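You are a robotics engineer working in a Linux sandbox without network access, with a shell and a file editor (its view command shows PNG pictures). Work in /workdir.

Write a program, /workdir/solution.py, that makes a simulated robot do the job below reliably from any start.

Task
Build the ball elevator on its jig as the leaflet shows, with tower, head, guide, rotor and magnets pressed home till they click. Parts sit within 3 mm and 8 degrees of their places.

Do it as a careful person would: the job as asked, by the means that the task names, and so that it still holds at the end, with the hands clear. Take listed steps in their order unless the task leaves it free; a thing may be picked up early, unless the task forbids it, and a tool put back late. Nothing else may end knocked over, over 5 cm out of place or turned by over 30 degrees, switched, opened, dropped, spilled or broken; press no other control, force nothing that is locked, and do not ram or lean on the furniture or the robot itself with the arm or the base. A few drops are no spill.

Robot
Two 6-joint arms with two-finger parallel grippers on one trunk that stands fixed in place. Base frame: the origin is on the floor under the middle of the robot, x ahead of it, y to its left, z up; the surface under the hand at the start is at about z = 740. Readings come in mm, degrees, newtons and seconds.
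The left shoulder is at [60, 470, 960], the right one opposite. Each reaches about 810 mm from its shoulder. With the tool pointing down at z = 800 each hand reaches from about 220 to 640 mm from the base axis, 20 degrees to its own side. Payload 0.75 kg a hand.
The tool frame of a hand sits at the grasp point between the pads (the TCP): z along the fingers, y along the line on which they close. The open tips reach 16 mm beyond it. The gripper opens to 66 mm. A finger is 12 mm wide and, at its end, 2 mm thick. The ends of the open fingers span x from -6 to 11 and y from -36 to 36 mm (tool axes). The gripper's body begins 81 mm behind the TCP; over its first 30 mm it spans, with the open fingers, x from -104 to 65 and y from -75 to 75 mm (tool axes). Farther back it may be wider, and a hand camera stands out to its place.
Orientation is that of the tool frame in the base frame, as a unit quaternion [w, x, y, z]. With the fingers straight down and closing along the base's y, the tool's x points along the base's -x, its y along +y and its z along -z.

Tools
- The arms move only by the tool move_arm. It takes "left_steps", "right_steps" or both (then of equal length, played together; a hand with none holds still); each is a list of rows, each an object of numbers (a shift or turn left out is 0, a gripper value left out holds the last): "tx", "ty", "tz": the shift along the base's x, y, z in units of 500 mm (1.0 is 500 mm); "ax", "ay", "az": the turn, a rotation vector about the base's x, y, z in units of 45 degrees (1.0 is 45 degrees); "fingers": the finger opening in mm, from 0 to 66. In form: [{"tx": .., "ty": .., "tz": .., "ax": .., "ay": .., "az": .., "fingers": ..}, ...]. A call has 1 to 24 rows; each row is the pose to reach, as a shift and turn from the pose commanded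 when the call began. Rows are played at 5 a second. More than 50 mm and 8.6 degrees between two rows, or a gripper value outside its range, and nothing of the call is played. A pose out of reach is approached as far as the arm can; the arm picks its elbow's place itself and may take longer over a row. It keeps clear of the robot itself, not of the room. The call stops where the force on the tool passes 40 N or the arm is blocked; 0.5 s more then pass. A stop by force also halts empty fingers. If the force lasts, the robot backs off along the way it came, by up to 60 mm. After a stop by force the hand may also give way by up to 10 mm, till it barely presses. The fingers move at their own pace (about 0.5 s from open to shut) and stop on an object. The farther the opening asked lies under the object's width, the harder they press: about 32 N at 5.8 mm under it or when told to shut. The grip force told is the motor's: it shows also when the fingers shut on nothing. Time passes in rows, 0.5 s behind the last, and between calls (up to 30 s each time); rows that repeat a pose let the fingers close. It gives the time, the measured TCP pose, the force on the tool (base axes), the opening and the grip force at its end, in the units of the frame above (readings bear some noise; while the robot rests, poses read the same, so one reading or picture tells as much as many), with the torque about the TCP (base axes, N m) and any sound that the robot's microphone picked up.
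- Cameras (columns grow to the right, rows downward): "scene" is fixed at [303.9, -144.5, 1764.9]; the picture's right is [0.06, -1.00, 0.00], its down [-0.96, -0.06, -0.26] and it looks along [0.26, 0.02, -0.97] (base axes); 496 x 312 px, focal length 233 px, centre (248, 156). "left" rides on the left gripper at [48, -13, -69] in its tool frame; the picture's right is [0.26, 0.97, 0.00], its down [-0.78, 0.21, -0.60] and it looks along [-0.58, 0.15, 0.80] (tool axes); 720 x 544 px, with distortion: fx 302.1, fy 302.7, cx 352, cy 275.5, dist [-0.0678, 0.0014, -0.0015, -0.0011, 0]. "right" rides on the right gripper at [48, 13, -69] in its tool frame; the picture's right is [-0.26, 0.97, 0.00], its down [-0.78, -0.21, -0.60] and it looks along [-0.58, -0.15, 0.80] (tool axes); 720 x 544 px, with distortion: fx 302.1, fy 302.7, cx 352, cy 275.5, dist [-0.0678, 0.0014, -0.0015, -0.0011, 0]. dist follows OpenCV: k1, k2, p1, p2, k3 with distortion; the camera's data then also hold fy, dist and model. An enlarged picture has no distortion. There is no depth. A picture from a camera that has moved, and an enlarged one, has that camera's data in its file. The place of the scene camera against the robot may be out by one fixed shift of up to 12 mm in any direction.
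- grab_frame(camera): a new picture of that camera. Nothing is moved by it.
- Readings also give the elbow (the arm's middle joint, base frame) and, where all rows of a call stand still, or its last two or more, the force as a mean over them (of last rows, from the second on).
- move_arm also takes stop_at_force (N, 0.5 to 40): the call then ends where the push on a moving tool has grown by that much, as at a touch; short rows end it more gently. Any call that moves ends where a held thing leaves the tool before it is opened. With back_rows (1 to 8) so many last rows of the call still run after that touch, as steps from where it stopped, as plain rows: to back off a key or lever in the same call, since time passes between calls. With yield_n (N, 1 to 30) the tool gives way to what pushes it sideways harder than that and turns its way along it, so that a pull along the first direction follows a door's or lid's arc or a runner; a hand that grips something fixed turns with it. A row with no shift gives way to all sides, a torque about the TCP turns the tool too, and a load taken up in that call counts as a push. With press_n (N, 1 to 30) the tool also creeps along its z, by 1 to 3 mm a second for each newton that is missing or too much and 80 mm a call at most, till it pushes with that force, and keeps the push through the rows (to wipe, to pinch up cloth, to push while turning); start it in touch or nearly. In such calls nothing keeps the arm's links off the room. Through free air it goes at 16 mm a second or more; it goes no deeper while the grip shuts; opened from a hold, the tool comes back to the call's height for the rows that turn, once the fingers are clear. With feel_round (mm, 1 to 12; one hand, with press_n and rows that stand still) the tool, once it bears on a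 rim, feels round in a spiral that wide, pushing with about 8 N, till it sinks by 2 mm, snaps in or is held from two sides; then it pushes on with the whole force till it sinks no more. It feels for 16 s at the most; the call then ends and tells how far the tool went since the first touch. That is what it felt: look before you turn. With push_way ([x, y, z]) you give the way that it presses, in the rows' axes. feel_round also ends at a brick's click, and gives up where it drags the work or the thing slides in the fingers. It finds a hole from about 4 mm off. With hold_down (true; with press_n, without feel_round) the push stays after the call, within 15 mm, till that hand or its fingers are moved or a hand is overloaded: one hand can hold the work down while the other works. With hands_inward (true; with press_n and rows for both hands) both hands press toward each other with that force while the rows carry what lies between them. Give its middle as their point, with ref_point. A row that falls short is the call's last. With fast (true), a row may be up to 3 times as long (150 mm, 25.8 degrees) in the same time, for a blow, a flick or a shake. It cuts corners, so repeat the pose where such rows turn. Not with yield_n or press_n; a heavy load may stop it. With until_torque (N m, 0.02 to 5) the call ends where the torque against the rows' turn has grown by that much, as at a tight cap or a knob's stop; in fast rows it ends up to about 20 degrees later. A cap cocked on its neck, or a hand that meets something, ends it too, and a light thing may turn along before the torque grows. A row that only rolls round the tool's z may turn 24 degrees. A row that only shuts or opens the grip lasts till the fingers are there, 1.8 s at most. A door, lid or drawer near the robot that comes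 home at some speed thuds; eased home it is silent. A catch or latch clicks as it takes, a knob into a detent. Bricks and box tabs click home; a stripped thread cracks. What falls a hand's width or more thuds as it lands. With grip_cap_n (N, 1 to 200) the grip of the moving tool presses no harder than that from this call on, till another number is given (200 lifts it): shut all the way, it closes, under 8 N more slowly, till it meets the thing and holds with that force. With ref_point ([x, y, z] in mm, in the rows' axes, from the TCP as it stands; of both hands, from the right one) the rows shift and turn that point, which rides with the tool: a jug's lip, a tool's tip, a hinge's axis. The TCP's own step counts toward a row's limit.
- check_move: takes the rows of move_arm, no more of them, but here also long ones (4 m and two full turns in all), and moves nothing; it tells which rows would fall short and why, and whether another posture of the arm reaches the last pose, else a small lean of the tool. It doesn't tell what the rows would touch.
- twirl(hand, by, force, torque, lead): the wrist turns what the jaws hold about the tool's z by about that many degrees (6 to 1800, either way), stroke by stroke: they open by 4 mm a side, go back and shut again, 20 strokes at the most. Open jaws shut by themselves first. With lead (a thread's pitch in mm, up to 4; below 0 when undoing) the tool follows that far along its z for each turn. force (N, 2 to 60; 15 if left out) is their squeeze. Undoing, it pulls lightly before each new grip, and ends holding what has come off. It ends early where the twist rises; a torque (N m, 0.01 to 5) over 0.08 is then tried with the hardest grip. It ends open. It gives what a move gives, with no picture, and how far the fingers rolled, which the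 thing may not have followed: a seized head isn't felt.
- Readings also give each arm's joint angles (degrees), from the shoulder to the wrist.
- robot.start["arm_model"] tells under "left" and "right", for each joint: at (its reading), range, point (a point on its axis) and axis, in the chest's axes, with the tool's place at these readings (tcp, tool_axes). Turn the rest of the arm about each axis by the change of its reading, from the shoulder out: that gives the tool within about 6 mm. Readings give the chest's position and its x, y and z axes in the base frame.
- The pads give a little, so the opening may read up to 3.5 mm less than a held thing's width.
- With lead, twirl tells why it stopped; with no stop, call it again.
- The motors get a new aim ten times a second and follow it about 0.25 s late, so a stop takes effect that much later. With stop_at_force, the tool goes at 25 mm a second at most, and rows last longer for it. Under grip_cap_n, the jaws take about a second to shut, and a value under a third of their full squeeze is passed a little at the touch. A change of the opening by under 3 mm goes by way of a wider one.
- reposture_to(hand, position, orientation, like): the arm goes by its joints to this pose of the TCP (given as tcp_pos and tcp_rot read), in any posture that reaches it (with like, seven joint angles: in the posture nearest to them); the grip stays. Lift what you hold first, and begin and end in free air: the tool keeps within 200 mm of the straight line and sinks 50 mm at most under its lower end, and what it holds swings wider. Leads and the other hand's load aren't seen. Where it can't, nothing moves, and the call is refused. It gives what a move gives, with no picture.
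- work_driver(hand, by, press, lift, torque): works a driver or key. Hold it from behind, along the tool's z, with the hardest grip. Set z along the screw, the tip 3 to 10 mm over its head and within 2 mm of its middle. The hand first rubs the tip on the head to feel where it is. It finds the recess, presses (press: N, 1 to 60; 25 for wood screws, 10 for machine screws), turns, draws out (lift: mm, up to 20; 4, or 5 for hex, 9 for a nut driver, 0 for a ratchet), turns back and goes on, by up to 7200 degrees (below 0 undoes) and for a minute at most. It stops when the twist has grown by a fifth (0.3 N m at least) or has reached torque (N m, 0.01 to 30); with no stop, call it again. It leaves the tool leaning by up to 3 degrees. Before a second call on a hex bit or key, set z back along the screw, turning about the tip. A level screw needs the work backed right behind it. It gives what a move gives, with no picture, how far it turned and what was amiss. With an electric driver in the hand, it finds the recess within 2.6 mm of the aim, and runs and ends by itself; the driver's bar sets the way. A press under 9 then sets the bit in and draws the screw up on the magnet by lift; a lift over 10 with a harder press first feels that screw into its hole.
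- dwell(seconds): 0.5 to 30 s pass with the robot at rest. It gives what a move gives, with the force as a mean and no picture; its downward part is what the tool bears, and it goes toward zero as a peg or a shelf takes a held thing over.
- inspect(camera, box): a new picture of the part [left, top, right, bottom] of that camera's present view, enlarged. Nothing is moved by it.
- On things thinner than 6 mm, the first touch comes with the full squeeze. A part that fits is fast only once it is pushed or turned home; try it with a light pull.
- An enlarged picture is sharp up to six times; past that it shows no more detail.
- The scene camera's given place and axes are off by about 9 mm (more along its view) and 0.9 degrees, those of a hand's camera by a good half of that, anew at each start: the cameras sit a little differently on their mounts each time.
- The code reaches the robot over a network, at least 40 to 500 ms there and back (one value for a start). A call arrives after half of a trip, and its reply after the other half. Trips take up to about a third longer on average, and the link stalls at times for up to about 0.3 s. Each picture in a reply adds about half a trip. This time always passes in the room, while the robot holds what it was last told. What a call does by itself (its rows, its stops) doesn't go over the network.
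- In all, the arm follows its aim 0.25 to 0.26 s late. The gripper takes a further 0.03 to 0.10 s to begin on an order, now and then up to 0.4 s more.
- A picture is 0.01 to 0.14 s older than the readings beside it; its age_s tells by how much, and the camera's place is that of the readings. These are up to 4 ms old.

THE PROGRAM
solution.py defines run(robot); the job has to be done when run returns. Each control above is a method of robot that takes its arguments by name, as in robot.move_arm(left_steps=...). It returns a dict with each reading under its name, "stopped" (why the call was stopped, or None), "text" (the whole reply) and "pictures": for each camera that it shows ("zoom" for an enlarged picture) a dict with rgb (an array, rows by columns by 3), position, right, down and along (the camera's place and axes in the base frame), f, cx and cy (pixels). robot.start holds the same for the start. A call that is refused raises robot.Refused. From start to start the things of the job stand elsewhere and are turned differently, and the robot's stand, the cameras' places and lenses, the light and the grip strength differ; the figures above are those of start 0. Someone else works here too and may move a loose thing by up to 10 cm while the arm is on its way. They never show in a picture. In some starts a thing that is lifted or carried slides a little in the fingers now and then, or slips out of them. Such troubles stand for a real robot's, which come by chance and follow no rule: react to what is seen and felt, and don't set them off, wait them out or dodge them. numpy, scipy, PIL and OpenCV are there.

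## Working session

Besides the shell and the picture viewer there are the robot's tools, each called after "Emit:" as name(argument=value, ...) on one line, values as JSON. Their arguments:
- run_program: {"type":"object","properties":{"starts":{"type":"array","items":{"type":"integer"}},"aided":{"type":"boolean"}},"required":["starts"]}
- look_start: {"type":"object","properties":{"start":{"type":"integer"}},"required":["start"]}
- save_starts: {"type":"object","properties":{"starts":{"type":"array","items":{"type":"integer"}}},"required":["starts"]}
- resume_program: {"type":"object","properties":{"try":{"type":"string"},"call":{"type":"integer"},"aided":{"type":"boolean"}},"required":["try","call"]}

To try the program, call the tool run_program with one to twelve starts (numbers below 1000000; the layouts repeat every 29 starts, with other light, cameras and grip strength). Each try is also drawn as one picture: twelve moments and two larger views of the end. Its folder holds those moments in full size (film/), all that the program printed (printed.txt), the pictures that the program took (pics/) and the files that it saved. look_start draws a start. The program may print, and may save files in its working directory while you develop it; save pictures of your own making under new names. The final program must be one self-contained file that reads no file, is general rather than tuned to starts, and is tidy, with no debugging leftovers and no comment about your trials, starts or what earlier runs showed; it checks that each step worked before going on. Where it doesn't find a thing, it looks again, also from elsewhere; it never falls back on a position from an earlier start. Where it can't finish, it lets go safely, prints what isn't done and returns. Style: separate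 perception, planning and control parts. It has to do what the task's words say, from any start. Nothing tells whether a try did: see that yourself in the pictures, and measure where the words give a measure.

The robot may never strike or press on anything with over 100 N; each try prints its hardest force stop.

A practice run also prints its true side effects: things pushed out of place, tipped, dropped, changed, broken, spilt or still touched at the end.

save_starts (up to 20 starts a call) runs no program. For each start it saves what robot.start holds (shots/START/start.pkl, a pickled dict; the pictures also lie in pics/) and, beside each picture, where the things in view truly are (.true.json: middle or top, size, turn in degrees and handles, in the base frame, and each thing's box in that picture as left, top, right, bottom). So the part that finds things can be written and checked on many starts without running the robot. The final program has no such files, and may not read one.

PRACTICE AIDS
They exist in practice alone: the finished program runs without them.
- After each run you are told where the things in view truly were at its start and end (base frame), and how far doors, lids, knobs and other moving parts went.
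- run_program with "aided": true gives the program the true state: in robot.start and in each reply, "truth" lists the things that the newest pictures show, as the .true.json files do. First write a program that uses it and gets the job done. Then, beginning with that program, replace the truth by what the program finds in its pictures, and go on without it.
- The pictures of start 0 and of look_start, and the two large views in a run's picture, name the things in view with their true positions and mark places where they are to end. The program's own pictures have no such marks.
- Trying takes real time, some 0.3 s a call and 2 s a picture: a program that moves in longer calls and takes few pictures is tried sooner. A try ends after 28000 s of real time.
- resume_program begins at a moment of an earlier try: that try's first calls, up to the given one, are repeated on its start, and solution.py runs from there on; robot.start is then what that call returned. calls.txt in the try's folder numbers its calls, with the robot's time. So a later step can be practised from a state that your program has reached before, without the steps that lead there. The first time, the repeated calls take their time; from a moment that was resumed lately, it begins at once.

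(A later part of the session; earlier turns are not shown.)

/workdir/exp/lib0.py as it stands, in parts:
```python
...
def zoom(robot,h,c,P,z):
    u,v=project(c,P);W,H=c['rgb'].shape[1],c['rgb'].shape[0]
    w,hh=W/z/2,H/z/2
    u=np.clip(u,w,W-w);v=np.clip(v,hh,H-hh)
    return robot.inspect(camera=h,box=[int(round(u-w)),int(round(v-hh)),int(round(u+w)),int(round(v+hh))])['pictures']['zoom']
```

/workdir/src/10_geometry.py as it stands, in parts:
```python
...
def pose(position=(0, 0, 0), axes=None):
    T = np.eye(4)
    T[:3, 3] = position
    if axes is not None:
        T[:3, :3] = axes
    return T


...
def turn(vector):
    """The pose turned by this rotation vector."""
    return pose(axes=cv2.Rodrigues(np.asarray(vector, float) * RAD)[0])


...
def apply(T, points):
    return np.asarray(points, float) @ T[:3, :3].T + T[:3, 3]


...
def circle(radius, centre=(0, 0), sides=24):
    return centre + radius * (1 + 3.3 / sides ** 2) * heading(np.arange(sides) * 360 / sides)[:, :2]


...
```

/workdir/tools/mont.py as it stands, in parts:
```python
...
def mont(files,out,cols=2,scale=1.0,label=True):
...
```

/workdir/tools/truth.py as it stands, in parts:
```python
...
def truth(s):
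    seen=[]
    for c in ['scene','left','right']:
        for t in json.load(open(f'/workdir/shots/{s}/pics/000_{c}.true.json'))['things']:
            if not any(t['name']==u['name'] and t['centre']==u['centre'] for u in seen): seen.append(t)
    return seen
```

```bash
cd /workdir && cat tools/models.py && cat tools/params.json && cat tools/finger.py
```

```text
# parametric models used for measuring; P[name] holds the current numbers
import json,os
def m_jig(p):
    pocket=mirrored([(p['f'],p['fy']),(p['fx'],p['w']),(p['bx'],p['w']),(p['b'],p['by'])])
    return Shape(carved([prism(rounded(-p['_L'],p['_L'],-p['W'],p['W'],p['r']),p['zb'],14)],prism(pocket,p['z'],20)),'blue',2.0)
def m_foot(p):
    out=mirrored([(-p['_L'],p['fy']),(p['fx'],p['w']),(p['bx'],p['w']),(p['_L'],p['by'])])
    sock=mirrored([(p['s0'],p['sw0']),(p['s1'],p['sw1'])])
    return Shape(carved([prism(out,p['zb'],14)],prism(sock,p['sz'],20),box(p['c0'],p['c1'],p['cy0'],p['cy1'],p['cz'],20),prism(circle(p['gr'],(0,p['gz'])),-50,p['c0']+1,0)),'plain',1.3)
def m_tower(p):
    arch=np.vstack([circle(p['ar'],(0,p['az'])),[(-p['ar'],p['a0']),(p['ar'],p['a0'])]])
    body=carved([prism(rounded(-p['L'],p['L'],-p['_W'],p['_W'],p['r']),0,p['h'])],
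        box(-20,20,-p['nw'],p['nw'],p['cz'],80),box(p['c0'],20,-p['cw'],p['cw'],p['cz'],80),box(p['s0'],p['s1'],-p['sw'],p['sw'],p['sz'],80),box(p['s0'],20,-p['bw'],p['bw'],p['sz'],80),
        box(p['l0'],p['l1'],p['ly0'],p['ly1'],p['pz'],80),box(p['r0'],p['r1'],-p['ry1'],-p['ry0'],p['pz'],80),prism(arch,-20,20,0))
    return Shape(body+[prism(mirrored([(p['t0'],p['tw0']),(p['t1'],p['tw1'])]),p['tz'],0)],'plain',1.0)
def m_head(p):
    L=p['L'];W=p['_W']
    low=np.vstack([box(-L,L,-W,W,0,p['z1']),box(-L,L,p['n0'],p['n1'],p['z2'],p['z2'])])
    up=np.vstack([box(-L,L,p['n0'],p['n1'],p['z2'],p['z2']),box(p['x0'],p['x1'],p['y0'],p['y1'],p['z3'],p['h'])])
    sock=mirrored([(p['s0'],p['sw0']),(p['s1'],p['sw1'])])+(0,p['sy'])
    return Shape(carved([low],box(-20,20,-p['cw'],p['cw'],-1,p['cz']))+carved([up],prism(sock,p['sz'],80),prism(circle(p['gr'],(p['gy'],p['gz'])),-40,40,0))+
        [box(p['l0'],p['l1'],p['ty0'],p['ty1'],p['tz'],0),box(p['r0'],p['r1'],-p['ty1'],-p['ty0'],p['tz'],0)],'plain',1.0)
def m_cover(p):
    W=p['W'];t=p['t'];c=p['c'];e=p['e']
    return Shape([np.vstack([box(0,t,-W,W,p['cz'],p['_h']),box(e,t-e,-W+c,W-c,0,0)]),box(0,p['T'],-W,W,p['lz'],p['_h'])],'green',0.8)
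def m_guide(p):
    o=[(p[f'ox{i}'],p[f'oy{i}']) for i in range(6)];n=[(p[f'ix{i}'],p[f'iy{i}']) for i in range(6)]
    o[0]=(-12.5,o[0][1]);n[0]=(-12.5,n[0][1])
    wall=[prism([o[i],o[i+1],n[i+1],n[i]],0,p['h']) for i in range(5)]
    c=p['c'];t=mirrored([(-p['tl'],p['tw0']),(p['tl'],p['tw1'])]);t2=mirrored([(-p['tl']+c,p['tw0']-c),(p['tl']-c,p['tw1']-c)])
    return Shape(wall+[box(p['x0'],p['x1'],p['y0'],p['y1'],0,p['h']),np.vstack([prism(t,p['tc'],0),prism(t2,p['tz'],0)])],'green',0.8)
def m_motor(p):
    can=clipped(clipped(prism(circle(p['r']),p['x0'],p['x1'],0),np.array([0,0,1,-p['h']])),np.array([0,0,-1,-p['h']]))
    cap=prism([(s*a,t*b) for s in(1,-1) for t in (1,-1) for a,b in ((p['ka'],p['kh']),(p['kw'],p['kb']))],p['x1'],p['_x2'],0)
    pl=[prism(rounded(-p['gw'],p['gw'],-p['gh'],p['gh'],0.8),a,a+p['gt'],0) for a in (0,p['g1'],p['x0']-p['gt'])]
    shaft=np.vstack([prism(circle(p['sr']),p['sc'],0,0),prism(circle(p['se']),p['sx'],0,0)])
    return Shape([can,cap,shaft,prism(circle(p['br']),p['bx'],0,0),box(0,p['x0'],-p['pw'],p['pw'],-p['ph'],p['ph'])]+pl,'plain',0.8)
def m_rotor(p):
    arm=carved([prism(circle(p['er'],(p['_R'],0)),0,p['eh'])],prism(circle(p['hr'],(p['_R'],0)),p['hz'],20))+[box(0,p['_R']-6,-p['aw'],p['aw'],0,p['eh'])]
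    return Shape([apply(turn(Z*a),q) for a in(0,120,240) for q in arm]+[prism(circle(p['br']),0,p['eh']),prism(circle(p['kr']),p['eh'],p['kh'])],'green',1.2)
def m_magnet(p):
    return Shape([prism(circle(p['_r']),0,p['h'])],'plain',0.8)
P=dict(
jig=dict(_L=75,W=55,r=8,zb=2.4,z=8,f=-45.5,fy=13,fx=-29,w=29.5,bx=40,b=45.5,by=24),
foot=dict(_L=45,fy=13,fx=-29,w=29,bx=40,by=24,zb=1.44,s0=12,s1=31,sw0=13.5,sw1=9.5,sz=3.5,c0=-15,c1=-1,cy0=-14,cy1=14,cz=9,gr=7.5,gz=18.5),
tower=dict(L=14.5,_W=21,r=1.5,h=62,nw=8.4,cz=54,c0=-12,cw=10.4,s0=8.5,s1=12.4,sw=13.4,sz=42,bw=8.4,l0=-11,l1=4.5,ly0=13.3,ly1=18.2,r0=-8.5,r1=2,ry0=13.3,ry1=18.2,pz=55,ar=7,az=28,a0=5,t0=-9,t1=9,tw0=13,tw1=9,tz=-10),
head=dict(L=11,_W=21,z1=10,z2=29,n0=-14,n1=14,x0=-18,x1=15.1,y0=-15,y1=24,z3=49,h=59,s0=-14,s1=2.5,sw0=3.8,sw1=2.8,sy=16.5,sz=50,cw=10.4,cz=8,gr=6.5,gy=0,gz=62.5,l0=-7.5,l1=7.5,r0=-5,r1=5,ty0=13.7,ty1=17.8,tz=-6),
cover=dict(W=13,t=3,c=.8,e=.8,cz=1.2,_h=34,T=10,lz=24),
guide=dict(h=13,x0=-15,x1=9,y0=-6,y1=6,tl=7.8,tw0=3.4,tw1=2.4,tz=-8,tc=-6.5,c=1,
  ox0=-14.5,oy0=4.5,ox1=-20,oy1=3,ox2=-25,oy2=-2,ox3=-29,oy3=-11,ox4=-31,oy4=-20,ox5=-31,oy5=-27,ix0=-14.5,iy0=-4.5,ix1=-17,iy1=-5,ix2=-19,iy2=-7,ix3=-22.5,iy3=-14,ix4=-24.5,iy4=-21,ix5=-26,iy5=-28),
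motor=dict(r=10,h=8,x0=13,x1=31,_x2=34,ka=6,kh=8,kw=10,kb=3,gw=8,gh=8,gt=1.2,g1=5.8,sr=2,se=1.2,sc=-9,sx=-10,br=3.5,bx=-1,pw=7.5,ph=7.5),
rotor=dict(_R=48,er=7.5,eh=9,hr=5.3,hz=2,aw=5,br=10,kr=8,kh=23),
magnet=dict(_r=5,c=.5,h=15))
if os.path.exists('/workdir/tools/params.json'):
    for k,v in json.load(open('/workdir/tools/params.json')).items(): P[k].update({a:b for a,b in v.items() if a in P[k] and a[0]!='_'})
{"foot": {"_L": 45, "fy": 13.977, "fx": -29.959, "w": 28.96, "bx": 40.007, "by": 24.01, "zb": 1.475, "s0": 11.292, "s1": 31.797, "sw0": 14.306, "sw1": 10.191, "sz": 5.101, "c0": -16.199, "c1": -1.724, "cy0": -13.843, "cy1": 14.0, "cz": 10.523, "gr": 8.603, "gz": 20.11}, "head": {"L": 11.45, "_W": 21, "z1": 11.888, "z2": 28.575, "n0": -13.157, "n1": 13.503, "x0": -21.458, "x1": 15.069, "y0": -16.036, "y1": 24.109, "z3": 46.989, "h": 56.773, "s0": -17.284, "s1": -0.756, "sw0": 4.276, "sw1": 3.019, "sy": 15.608, "sz": 48.614, "cw": 10.513, "cz": 8.374, "gr": 8.231, "gy": 0.008, "gz": 62.364, "l0": -7.974, "l1": 8.097, "r0": -5.422, "r1": 5.488, "ty0": 13.347, "ty1": 17.909, "tz": -7.075}, "tower": {"L": 14.538, "_W": 21, "r": 1.405, "h": 62.341, "nw": 8.274, "cz": 54.345, "c0": -11.874, "cw": 10.271, "s0": 8.967, "s1": 12.232, "sw": 13.247, "sz": 42.521, "bw": 7.966, "l0": -11.247, "l1": 5.224, "ly0": 13.097, "ly1": 18.156, "r0": -8.721, "r1": 2.722, "ry0": 13.132, "ry1": 18.164, "pz": 54.547, "ar": 6.913, "az": 29.358, "a0": 5.638, "t0": -10.018, "t1": 9.965, "tw0": 14.013, "tw1": 10.062, "tz": -8.16}, "jig": {"_L": 75, "W": 54.956, "r": 7.422, "zb": 2.469, "z": 9.098, "f": -45.559, "fy": 14.174, "fx": -30.261, "w": 29.503, "bx": 40.351, "b": 45.636, "by": 24.168}, "cover": {"W": 12.942, "t": 2.625, "c": 1.235, "e": 1.29, "cz": 0.876, "_h": 34, "T": 9.376, "lz":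 23.431}, "guide": {"h": 13.178, "x0": -13.157, "x1": 9.984, "y0": -7.466, "y1": 5.851, "tl": 8.114, "tw0": 3.974, "tw1": 2.825, "tz": -8.109, "tc": -7.233, "c": 1.091, "ox0": -14.06, "oy0": 3.929, "ox1": -19.955, "oy1": 0.613, "ox2": -25.061, "oy2": -4.96, "ox3": -28.73, "oy3": -12.538, "ox4": -30.79, "oy4": -20.409, "ox5": -31.165, "oy5": -26.747, "ix0": -12.993, "iy0": -5.5, "ix1": -14.019, "iy1": -7.969, "ix2": -17.073, "iy2": -9.352, "ix3": -19.682, "iy3": -14.075, "ix4": -24.604, "iy4": -23.565, "ix5": -26.241, "iy5": -28.493}, "motor": {"r": 10.261, "h": 8.075, "x0": 13.772, "x1": 30.643, "_x2": 34, "ka": 6.354, "kh": 8.27, "kw": 10.038, "kb": 3.117, "gw": 8.191, "gh": 8.212, "gt": 1.083, "g1": 6.151, "sr": 2.056, "se": 0.128, "sc": -9.818, "sx": -10.609, "br": 4.137, "bx": -1.022, "pw": 7.303, "ph": 6.391}, "magnet": {"_r": 5, "c": 0.5, "h": 15.062}, "rotor": {"_R": 48, "er": 8.0, "eh": 9.593, "hr": 5.242, "hz": 2.94, "aw": 4.975, "br": 11.095, "kr": 7.932, "kh": 22.703}}exec(open('/workdir/tools/dev.py').read())
from scipy.optimize import least_squares
def toolpose(r,h): q=r[h+'_tcp_rot'];return pose(r[h+'_tcp_pos'],Rotation.from_quat(q[1:]+q[:1]).as_matrix())
def undist(c):
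    K=np.array([[c['f'],0,c['cx']-.5],[0,c['fy'],c['cy']-.5],[0,0,1]]);K2=K.copy();K2[1,1]=c['f']
    return {**c,'rgb':cv2.undistort(c['rgb'],K,np.array(c['dist']),None,K2)}
o=[x for x in pickle.load(open('runs/007_start0/grip.pkl','rb')) if x[0]!='body']
p=dict(a0=-2.7,a1=9.5,b0=-24,b1=19,i0=0,i1=2,o0=2,o1=20)
def corners(p,w): 
    c=np.vstack([box(p['a0'],p['a1'],p['i0'],p['o0'],16,16),box(p['b0'],p['b1'],p['i1'],p['o1'],-30,-30)])+[0,w/2,0]
    return [c,c*[1,-1,1]]
def mk(p,w):
    S=Shape(corners(p,w),'black',0.7);e=S.edges;k=e[0][:,2]>-29;S.edges=tuple(a[k] for a in e);return S
D=[]
for kind,r,c in o:
    if kind=='own': c=undist(c)
    v=View(c,Body(campose(c)));w=r['left_gripper_width'];b=Body(toolpose(r,'left'),mk(p,w))
    if kind!='own': b.local=Matcher(v,'plain',4).slide(b,50)[1]
    else: b.local=Matcher(v,'plain',2).slide(b,8)[1]
    D.append([kind,r,v,b,w,Tie(b,(10,4))])
keys=list(p)
for reach in(6,5,4,3,3,2,2,1.5,1,1,.7,.5):
    K=len(keys);H=np.eye(K)*.3;g=np.zeros(K);sup=[]
    for kind,r,v,b,w,tie in D:
        b.shape=mk(p,w);tr=fit([(v,b)],[b],[tie],[reach,reach])[0][0];sup.append(tr.support(True))
        if reach<3 and sup[-1]<.3: continue
        m,wt=tr.misses(max(2,.7*reach*tr.scale));J=tr.rates(b);P=tr.points;f=(16-P[:,2])/46;sy=np.sign(P[:,1])
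        hi=P[:,0]>(1-f)*(p['a0']+p['a1'])/2+f*(p['b0']+p['b1'])/2;ou=np.abs(P[:,1])-w/2>(1-f)*(p['i0']+p['o0'])/2+f*(p['i1']+p['o1'])/2
        Jp=np.stack([J[:,0]*~hi*(1-f),J[:,0]*hi*(1-f),J[:,0]*~hi*f,J[:,0]*hi*f,J[:,1]*sy*~ou*(1-f),J[:,1]*sy*~ou*f,J[:,1]*sy*ou*(1-f),J[:,1]*sy*ou*f],1)
        A=np.hstack([Jp,J]);W=A.T*(wt*tr.trust*.3);HH=W@A;gg=W@m;HH[K:,K:]+=np.eye(6)*.02
        X_=HH[:K,K:]@np.linalg.inv(HH[K:,K:]);H+=HH[:K,:K]-X_@HH[K:,:K];g+=gg[:K]-X_@gg[K:]
    for k,d in zip(keys,np.linalg.solve(H,g)): p[k]+=d
print({k:round(float(v),2) for k,v in p.items()},np.array(sup),[d[4] for d in D])
for d in D:
    if d[0]=='own': print('own',difference(inverse(toolpose(d[1],'left'))@d[2].camera.T,inverse(d[3].T)@d[2].camera.T))
E_=[d for d,s in zip(D,sup) if d[0]!='own' and s>.6]
def res(x): return np.r_[np.ravel([difference(pose(x[:3])@turn_about([400,60,880],x[3:6])@nudged(toolpose(d[1],'left'),np.r_[x[6:8],0,x[8:10],0]),d[3].T) for d in E_])]
s=least_squares(res,np.zeros(10),loss='soft_l1');print(s.x,np.abs(s.fun.reshape(-1,6)).mean(0))
mont([draw(d[2],[d[3]],crop=False) for d in (D[0],D[5],D[7],D[11])],'tmp/a.png',2,1)
pickle.dump([(d[0],d[1],d[2].camera.T,d[3].T) for d in D],open('tmp/fingerposes.pkl','wb'))
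```

```bash
cd /workdir && cat tools/calib.py tools/truth.py tools/views.py tools/mont.py exp/lib0.py exp/e4.py; ls runs/007_start0 runs/007_start0/pics | head -60; ls start0/pics shots/1 shots/1/pics; cat shots/1/pics/*scene.true.json | head -80
```

```text
exec(open('/workdir/tools/dev.py').read())
from scipy.optimize import least_squares
def toolpose(r,h): q=r[h+'_tcp_rot'];return pose(r[h+'_tcp_pos'],Rotation.from_quat(q[1:]+q[:1]).as_matrix())
data={}
for n in('jig','foot','tower','head','guide','motor','rotor','cover'):
    for s,h,t,r,C,B,sup in pickle.load(open(f'/workdir/tmp/poses_{n}.pkl','rb')):
        if sup>.75 and r[h+'_joint angles'][3]>15: data.setdefault((s,h),[]).append((n,t,r,C,B))
for (s,h),D in data.items():
    if len(D)<15: continue
    ch=Chain(h,[60,470*SIDE[h],960]);names=sorted(set(d[0] for d in D))
    M=[inverse(toolpose(d[2],h))@d[3] for d in D];M0=nudged(M[0],np.median([difference(M[0],m) for m in M],0))
    Q=np.array([ch.posture(d[3]@inverse(M0)) for d in D]);L=ch.loads(Q)
    B0={n:[d[4] for d in D if d[0]==n][0] for n in names}
    def res(x,mode):
        dq=x[:6]+(L*x[12:18] if mode>0 else 0)+(np.tanh(L/0.05)*x[18:24] if mode>1 else 0)
        T=ch.tool(Q+dq);Mc=nudged(M0,x[6:12]);o=[]
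        Bs={n:nudged(B0[n],x[24+7*i:30+7*i]) for i,n in enumerate(names)}
        for d,t in zip(D,T):
            rel=inverse(d[3])@d[4];rel[:3,3]*=1+x[30+7*names.index(d[0])]/100
            o.append(difference(Bs[d[0]],t@Mc@rel)*[1,1,1,2,2,2])
        return np.r_[np.ravel(o),x[:24]*.1,np.ravel([Bs[n][:2,2]*200 for n in names if n not in('guide','cover')])]
    print(s,h,len(D),names,'mount',M0[:3,3],turn_of(M0))
    for mode in(0,1,2):
        x=least_squares(res,np.zeros(24+7*len(names)),args=(mode,),loss='soft_l1',max_nfev=15).x
        e=res(x,mode)[:6*len(D)].reshape(-1,6)/[1,1,1,2,2,2]
        print('  ',mode,'rms',np.sqrt((e[:,:3]**2).mean()).round(2),np.sqrt((e[:,3:]**2).mean()).round(2),*(['off',x[:6],'cam',x[6:12],'\n      sag',x[13:18],'play',x[19:24],'scale%',x[30::7]] if mode else []))
import json
def truth(s):
    seen=[]
    for c in ['scene','left','right']:
        for t in json.load(open(f'/workdir/shots/{s}/pics/000_{c}.true.json'))['things']:
            if not any(t['name']==u['name'] and t['centre']==u['centre'] for u in seen): seen.append(t)
    return seen
import pickle,numpy as np,cv2
RUNS={6:'008_start6',8:'008_start8',3:'009_start3',5:'009_start5',11:'009_start11',15:'009_start15'}
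def load(s,name):
    return [x for x in pickle.load(open(f'/workdir/runs/{RUNS[s]}/views.pkl','rb')) if name in x[0]]
def upright(c,size=480):
    a=np.degrees(np.arctan2(c['right'][2],-c['down'][2]))
    d=c['along']+c['right']*(360-c['cx'])/c['f']+c['down']*(272-c['cy'])/c['f']
    P=d*200+[0,0,5];u=c['cx']+c['f']*(P@c['right'])/(P@c['along'])-360;v=c['cy']+c['f']*(P@c['down'])/(P@c['along'])-272
    M=cv2.getRotationMatrix2D((360,272),np.degrees(np.arctan2(u,-v)),1);M[:,2]+=[size/2-360,size/2-272]
    return cv2.warpAffine(c['rgb'],M,(size,size),flags=cv2.INTER_CUBIC)
import sys
from PIL import Image, ImageDraw
def mont(files,out,cols=2,scale=1.0,label=True):
    ims=[Image.open(f).convert('RGB') if isinstance(f,str) else f for f in files]
    ims=[i.resize((int(i.width*scale),int(i.height*scale)),Image.LANCZOS) for i in ims]
    w=max(i.width for i in ims);h=max(i.height for i in ims)
    rows=(len(ims)+cols-1)//cols
    M=Image.new('RGB',(w*cols,h*rows))
    for k,i in enumerate(ims):
        M.paste(i,((k%cols)*w,(k//cols)*h))
        if label and isinstance(files[k],str): ImageDraw.Draw(M).text(((k%cols)*w+3,(k//cols)*h+3),files[k].split('/')[-1],fill=(255,0,0))
    M.save(out)
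if __name__=='__main__':
    mont(sys.argv[4:],sys.argv[1],int(sys.argv[2]),float(sys.argv[3]))
import numpy as np, pickle, time
from scipy.spatial.transform import Rotation as Rot
np.set_printoptions(precision=2, suppress=True, linewidth=200)
def q2R(q): return Rot.from_quat([q[1],q[2],q[3],q[0]]).as_matrix()
def R2q(R):
    q=Rot.from_matrix(R).as_quat(); return [float(q[3]),float(q[0]),float(q[1]),float(q[2])]
def rot(ax,deg): return Rot.from_euler(ax,deg,degrees=True).as_matrix()
def rv(R): return Rot.from_matrix(R).as_rotvec(degrees=True)
DOWN=np.diag([-1.,1,-1])
class Arm:
    def __init__(s,robot,h):
        s.robot=robot;s.h=h;s.take(robot.start);s.cp=s.p.copy();s.cR=s.R.copy()
    def take(s,r):
        s.r=r;s.p=np.array(r[s.h+'_tcp_pos']);s.R=q2R(r[s.h+'_tcp_rot']);s.q=np.array(r[s.h+'_joint angles']);s.F=np.array(r[s.h+'_contact_force']);s.w=r[s.h+'_gripper_width']
    def rows(s,p,R,step=40,dstep=7,hold=0,fingers=None,n=None):
        d=np.array(p,float)-s.cp;a=rv(R@s.cR.T)
        n=n or max(1,int(np.ceil(max(np.linalg.norm(d)/step,np.linalg.norm(a)/dstep))))
        return d,a,n
    def go(s,p=None,R=None,step=40,dstep=7,hold=0,fingers=None,**kw):
        p=s.cp if p is None else np.array(p,float);R=s.cR if R is None else R
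        while True:
            d,a,n=s.rows(p,R,step,dstep)
            m=min(n,24-hold)
            rows=[]
            for i in list(range(1,m+1))+[m]*hold:
                f=i/n
                row=dict(zip(['tx','ty','tz','ax','ay','az'],map(float,np.r_[d*f/500,a*f/45])))
                if fingers is not None: row['fingers']=fingers
                rows.append(row)
            r=s.robot.move_arm(**{s.h+'_steps':rows},**kw)
            s.take(r)
            s.cp=s.cp+d*m/n;s.cR=Rot.from_rotvec(a*m/n,degrees=True).as_matrix()@s.cR
            if r['stopped']: print('STOP',r['stopped']);return r
            if m==n: return r
def project(c,P):
    d=np.array(P,float)-c['position'];x=d@c['right']/(d@c['along']);y=d@c['down']/(d@c['along'])
    if 'dist' in c:
        k1,k2,p1,p2,k3=c['dist'];r2=x*x+y*y;g=1+k1*r2+k2*r2*r2
        x,y=x*g+2*p1*x*y+p2*(r2+2*x*x),y*g+p1*(r2+2*y*y)+2*p2*x*y
    return np.stack([c['cx']+c['f']*x,c['cy']+c.get('fy',c['f'])*y],-1)
def zoom(robot,h,c,P,z):
    u,v=project(c,P);W,H=c['rgb'].shape[1],c['rgb'].shape[0]
    w,hh=W/z/2,H/z/2
    u=np.clip(u,w,W-w);v=np.clip(v,hh,H-hh)
    return robot.inspect(camera=h,box=[int(round(u-w)),int(round(v-hh)),int(round(u+w)),int(round(v+hh))])['pictures']['zoom']
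def run(robot):
    t0=time.time()
    A={h:Arm(robot,h) for h in('left','right')}
    T=list(robot.start['truth'])
    HOME=np.array([5,-25,110,0,70,0.])
    for h in A:
        gojoint(A[h],np.array([35,-15,95,0,60,0.]))
        T+=robot.grab_frame(camera=h)['truth']
        gojoint(A[h],HOME)
        T+=robot.grab_frame(camera=h)['truth']
    D={t['name']:t for t in T}
    leaf=D.get('ball elevator leaflet',dict(centre=[750,-60,873.],yaw=-90))
    jig=D['elevator jig']['centre'][0]
    want={523:['elevator jig','elevator tower','curved ball guide','three-armed rotor','gear motor'],
          544:['elevator foot','chute head','motor cover','curved ball guide','rod magnet'],
          539:['curved ball guide','motor cover','elevator tower','chute head'],464:['curved ball guide','three-armed rotor','elevator jig','gear motor'],460:['curved ball guide','rotor parts tray','elevator parts tray'],
          568:['motor cover','chute head','curved ball guide','elevator tower']}[int(jig)]
    out=[]
    for n in want:
        t=D[n];P=np.array(t['centre']);h='left' if P[1]>0 else 'right';a=A[h]
        rad=np.linalg.norm(t['size'])/2
        Dist=max(200,rad*2.3)
        for az,el in [(0,85),(90,65),(270,65)]+[(az,38) for az in range(0,360,45)]:
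            q=None
            for e in (el,el+12,el+24):
                if q is None: q=viewq(h,P,az,e,Dist,q6(a.r,h),leaf)
            if q is None: continue
            q0=q6(a.r,h)
            if min((fk(h,q0+(q-q0)*f)[0]+BODY@fk(h,q0+(q-q0)*f)[1].T)[:,2].min() for f in np.linspace(0,1,12))<830 or np.abs(q-q0).max()>60:
                up=np.array([0,-20,0,0,0,0]);gojoint(a,q0+up,0);gojoint(a,q+up,0)
            gojoint(a,q,4)
            c=dict(robot.start['pictures'][h]);R0=q2R(robot.start[h+'_tcp_rot'])
            for k in('right','down','along'): c[k]=a.R@R0.T@c[k]
            c['position']=a.p+a.R@CAMP[h]
            out.append((n,h,t,a.r,zoom(robot,h,c,P,min(6,272/302*Dist/(rad+16)))))
        gojoint(a,q6(a.r,h)+[0,-20,0,0,0,0],0);gojoint(a,HOME,0)
    pickle.dump(out,open('views.pkl','wb'))
    print(len(out),'leaf' ,leaf['centre'],time.time()-t0,time.process_time())
runs/007_start0:
calls.txt
film
film.png
grip.pkl
pics
printed.txt
solution.py

runs/007_start0/pics:
000_left.json
000_left.png
000_right.json
000_right.png
000_scene.json
000_scene.png
005_right.json
005_right.png
006_zoom.json
006_zoom.png
007_zoom.json
007_zoom.png
010_right.json
010_right.png
011_zoom.json
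011_zoom.png
012_zoom.json
012_zoom.png
014_right.json
014_right.png
015_zoom.json
015_zoom.png
016_zoom.json
016_zoom.png
019_right.json
019_right.png
020_zoom.json
020_zoom.png
021_zoom.json
021_zoom.png
023_right.json
023_right.png
024_zoom.json
024_zoom.png
025_zoom.json
025_zoom.png
028_right.json
028_right.png
029_zoom.json
029_zoom.png
030_zoom.json
030_zoom.png
032_right.json
032_right.png
033_zoom.json
033_zoom.png
034_zoom.json
034_zoom.png
035_left.json
035_left.png
shots/1:
pics
start.pkl

shots/1/pics:
000_left.json
000_left.png
000_left.true.json
000_right.json
000_right.png
000_right.true.json
000_scene.json
000_scene.png
000_scene.true.json

start0/pics:
000_left.json
000_left.png
000_right.json
000_right.png
000_scene.json
000_scene.png
{"time_s": 0.0, "things": [{"name": "elevator jig", "centre": [557.0, -22.0, 747.0], "size": [150.0, 110.0, 14.0], "yaw": -21.0, "tilt": 0, "foot_top_z": [740.0, 754.0], "box": [170, 183, 231, 213]}, {"name": "elevator foot", "centre": [383.0, -233.0, 751.0], "size": [90.0, 58.0, 14.0], "yaw": -80.0, "tilt": 0, "foot_top_z": [744.0, 758.0], "box": [297, 182, 333, 200]}, {"name": "motor cover", "centre": [644.0, -338.0, 745.0], "size": [10.0, 26.0, 34.0], "yaw": 8.0, "tilt": 90, "foot_top_z": [740.0, 750.0], "box": [260, 163, 274, 168]}, {"name": "gear motor", "centre": [487.0, -287.0, 752.0], "size": [16.0, 20.0, 44.0], "yaw": -30.0, "tilt": 90, "foot_top_z": [744.0, 760.0], "box": [291, 173, 304, 182]}, {"name": "elevator tower", "centre": [578.0, -218.0, 776.0], "size": [29.0, 42.0, 72.0], "yaw": 40.0, "tilt": 0, "foot_top_z": [740.0, 812.0], "box": [247, 153, 260, 182]}, {"name": "chute head", "centre": [403.0, -138.0, 772.0], "size": [36.0, 45.0, 65.0], "yaw": 79.0, "tilt": 0, "foot_top_z": [740.0, 805.0], "box": [270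, 173, 293, 206]}, {"name": "three-armed rotor", "centre": [300.0, 6.0, 751.0], "size": [87.0, 98.0, 23.0], "yaw": -16.0, "tilt": 0, "foot_top_z": [740.0, 763.0], "box": [237, 219, 281, 235]}, {"name": "rod magnet", "centre": [377.0, 173.0, 751.0], "size": [10.0, 10.0, 15.0], "yaw": -41.0, "tilt": 0, "foot_top_z": [744.0, 759.0], "box": [168, 240, 174, 250]}, {"name": "rod magnet", "centre": [363.0, 278.0, 751.0], "size": [10.0, 10.0, 15.0], "yaw": -54.0, "tilt": 0, "foot_top_z": [744.0, 759.0], "box": [116, 262, 123, 270]}, {"name": "rod magnet", "centre": [451.0, 139.0, 751.0], "size": [10.0, 10.0, 15.0], "yaw": 143.0, "tilt": 0, "foot_top_z": [744.0, 759.0], "box": [162, 223, 168, 232]}, {"name": "elevator parts tray", "centre": [435.0, -290.0, 749.0], "size": [220.0, 220.0, 19.0], "yaw": -90.0, "tilt": 0, "foot_top_z": [740.0, 759.0], "box": [253, 167, 372, 206]}, {"name": "rotor parts tray", "centre": [435.0, 180.0, 746.0], "size": [220.0, 220.0, 13.0], "yaw": -90.0, "tilt": 0, "foot_top_z": [740.0, 753.0], "box": [109, 207, 233, 280]}]}
```

View /workdir/start0/pics/000_scene.png

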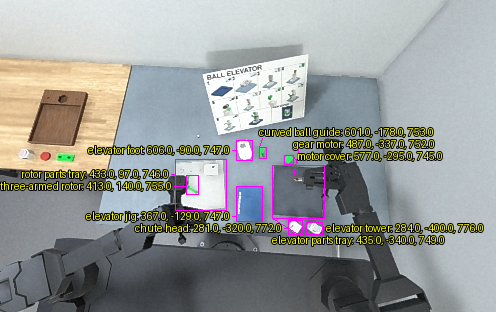

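View /workdir/start0/pics/000_left.png

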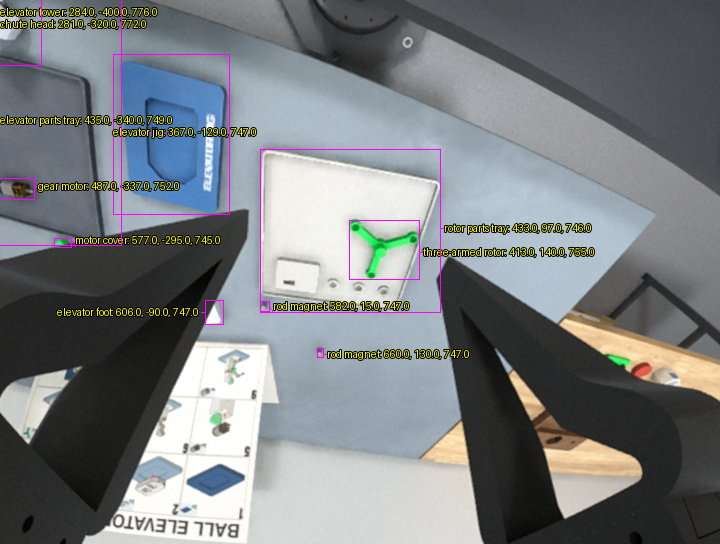

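View /workdir/start0/pics/000_right.png

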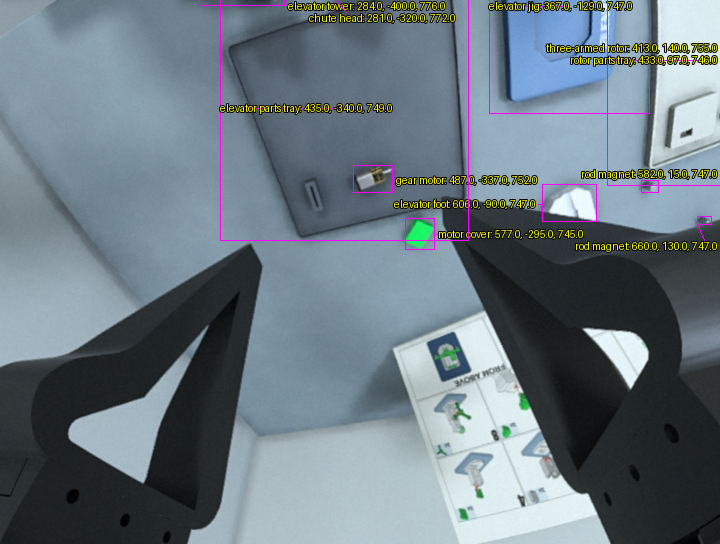

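```bash
cd /workdir && ls runs/004_start0/pics | grep png; python3 -c "
from PIL import Image
import glob,sys
sys.path.insert(0,'tools')
from mont import mont
f=sorted(glob.glob('runs/004_start0/pics/*zoom.png'));print(f)
mont([Image.open(x).rotate(180) for x in f[:6]],'tmp/a.png',3,0.9)
f=sorted(glob.glob('runs/007_start0/pics/*zoom.png'));print(len(f))
mont(f[:12],'tmp/b.png',4,0.6)
"
```

```text
000_left.png
000_right.png
000_scene.png
003_right.png
004_zoom.png
005_zoom.png
006_zoom.png
009_right.png
010_zoom.png
011_zoom.png
012_zoom.png
014_right.png
015_zoom.png
016_zoom.png
017_zoom.png
019_right.png
020_zoom.png
021_zoom.png
022_zoom.png
['runs/004_start0/pics/004_zoom.png', 'runs/004_start0/pics/005_zoom.png', 'runs/004_start0/pics/006_zoom.png', 'runs/004_start0/pics/010_zoom.png', 'runs/004_start0/pics/011_zoom.png', 'runs/004_start0/pics/012_zoom.png', 'runs/004_start0/pics/015_zoom.png', 'runs/004_start0/pics/016_zoom.png', 'runs/004_start0/pics/017_zoom.png', 'runs/004_start0/pics/020_zoom.png', 'runs/004_start0/pics/021_zoom.png', 'runs/004_start0/pics/022_zoom.png']
21
```

View /workdir/tmp/a.png

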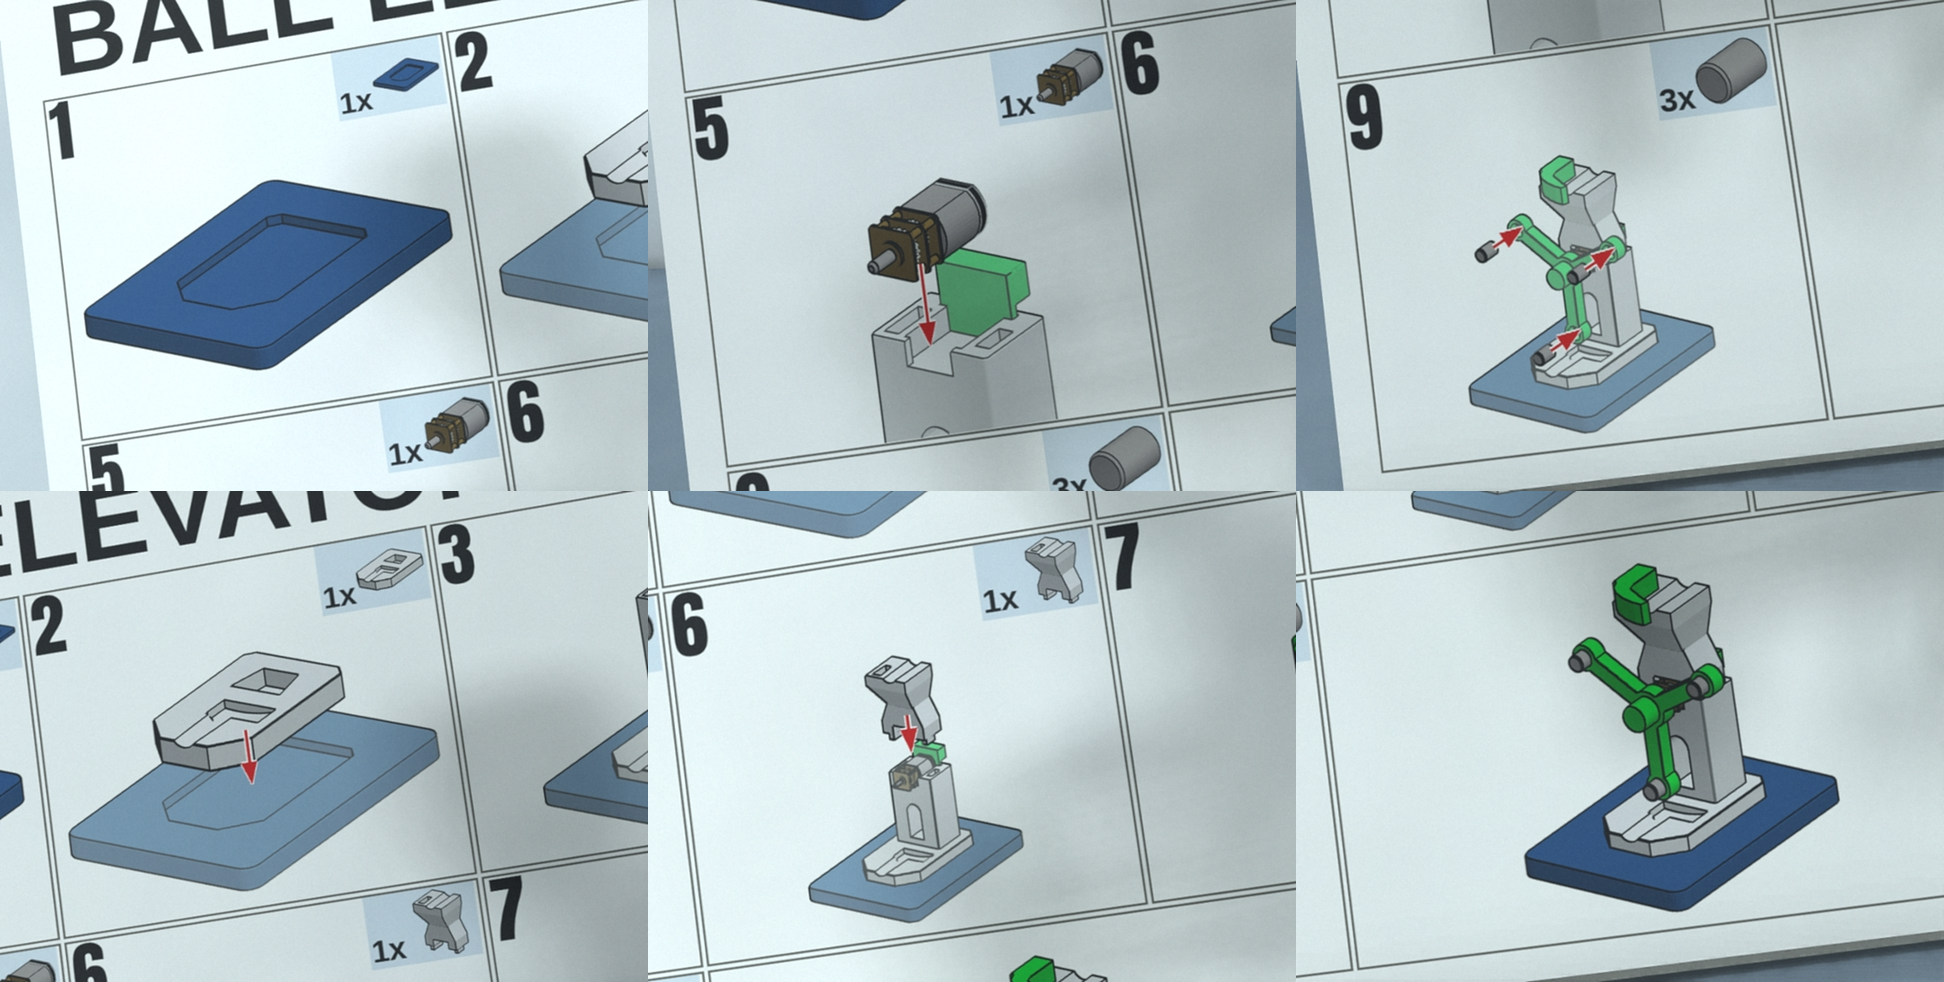

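View /workdir/tmp/b.png

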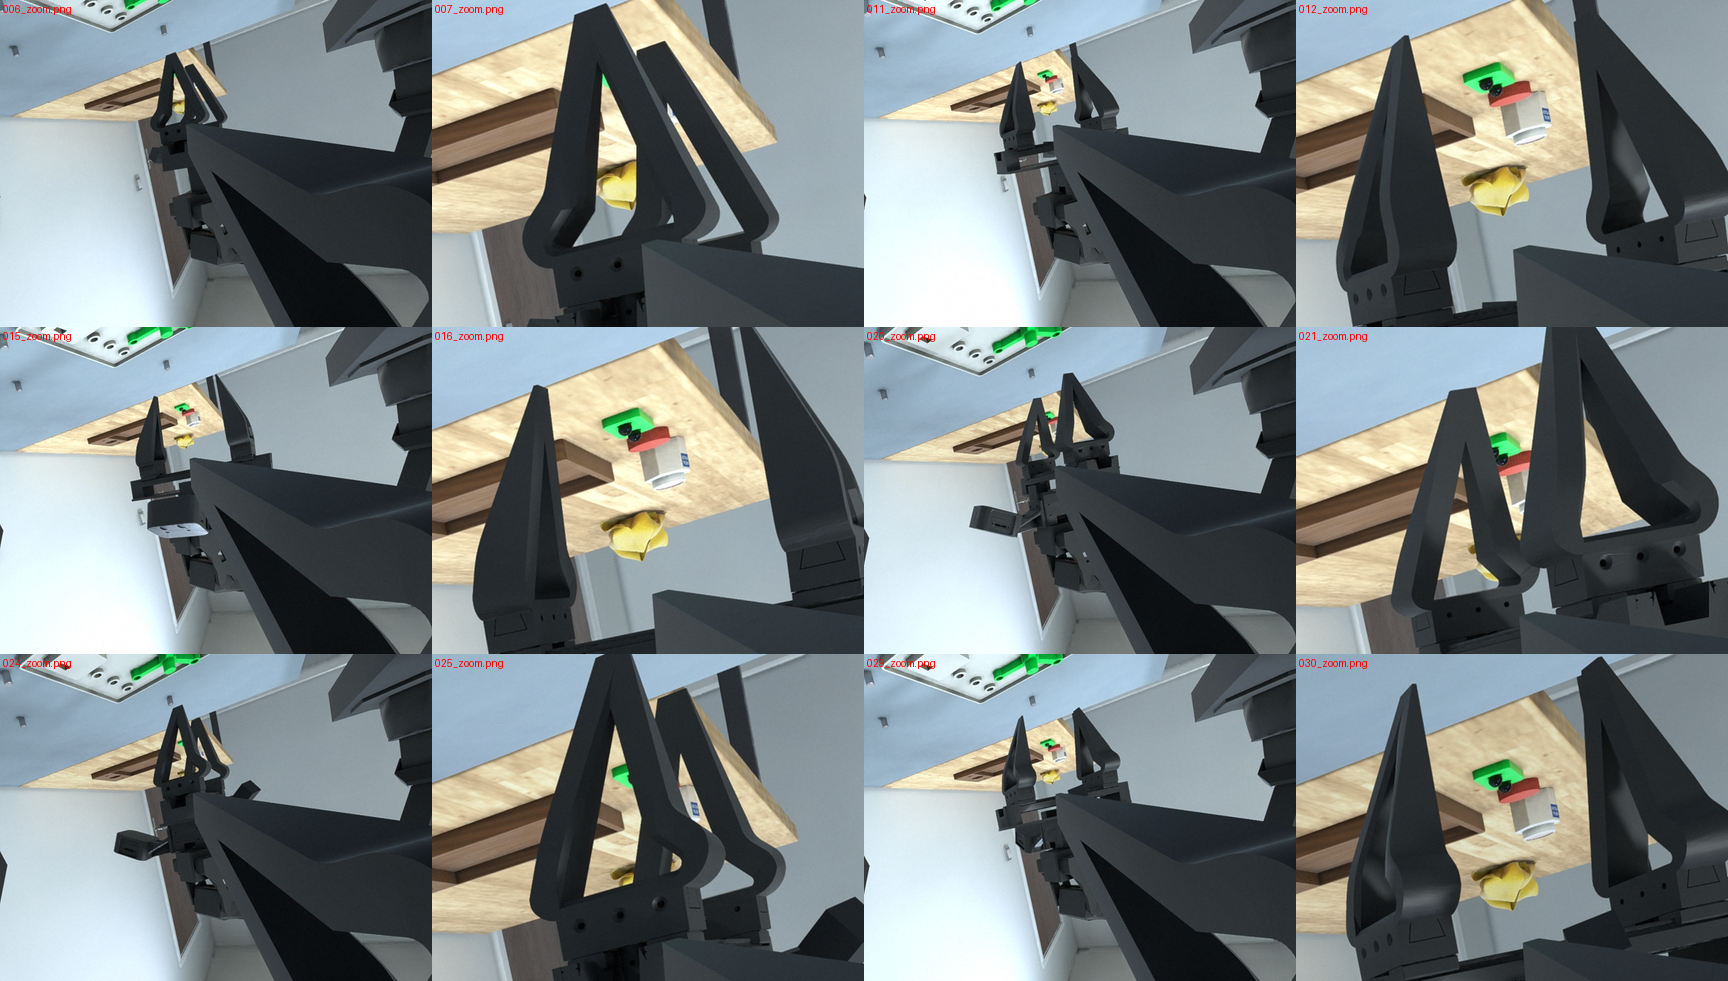

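```bash
cd /workdir && export OMP_NUM_THREADS=1 OPENBLAS_NUM_THREADS=1 && cat > tools/layouts.py <<'E'
exec(open('/workdir/tools/dev.py').read())
ims=[]
for s in range(19):
    im=np.full((270,430,3),235,np.uint8);k=1/3
    def px(p): p=np.atleast_2d(p);return np.c_[200-p[:,1]*k,310-p[:,0]*k].astype(np.int32)
    T=sorted(truth(s),key=lambda t:-t['size'][0]*t['size'][1])
    for t in T:
        n=t['name'];sx,sy=t['size'][:2]
        if t['tilt']>45: sx=t['size'][2]
        c={'elevator jig':(40,80,220),'elevator parts tray':(120,120,120),'rotor parts tray':(255,255,255),'rod magnet':(255,0,0),'gear motor':(200,150,0),'ball elevator leaflet':(230,200,200)}.get(n,(0,180,0) if n in('motor cover','curved ball guide','three-armed rotor') else (0,0,0))
        P=pose(t['centre'])@turn(Z*t['yaw'])
        cv2.fillPoly(im,[px(apply(P,[[-sx/2,-sy/2,0],[sx/2,-sy/2,0],[sx/2,sy/2,0],[-sx/2,sy/2,0]]))],c)
        if n=='elevator jig':
            a=px(apply(P,[[0,0,0],[-130,0,0]]));cv2.arrowedLine(im,tuple(a[0]),tuple(a[1]),(255,0,255),2);print(s,t['centre'][:2],t['yaw'],end=' | ')
    for y in(470,-470): cv2.circle(im,tuple(px([60,y])[0]),int(580*k),(150,150,150))
    cv2.putText(im,str(s),(5,20),0,.6,(0,0,0));im[-1]=0;im[:,-1]=0;ims.append(Image.fromarray(im))
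mont(ims,'tmp/a.png',4,1)
E
python3 tools/layouts.py
```

```text
0 [367.0, -129.0] -178.0 | 1 [557.0, -22.0] -21.0 | 2 [424.0, -82.0] 15.0 | 3 [523.0, 2.0] -133.0 | 4 [329.0, -53.0] 108.0 | 5 [460.0, 10.0] -81.0 | 6 [544.0, 32.0] 2.0 | 7 [602.0, -115.0] -12.0 | 8 [568.0, -97.0] -6.0 | 9 [527.0, 19.0] -164.0 | 10 [468.0, -75.0] -153.0 | 11 [539.0, -13.0] -78.0 | 12 [610.0, -78.0] -95.0 | 13 [367.0, -54.0] 29.0 | 14 [454.0, -145.0] 9.0 | 15 [464.0, 20.0] -100.0 | 16 [475.0, -5.0] -90.0 | 17 [475.0, -5.0] -90.0 | 18 [326.0, -190.0] -53.0 | 
```

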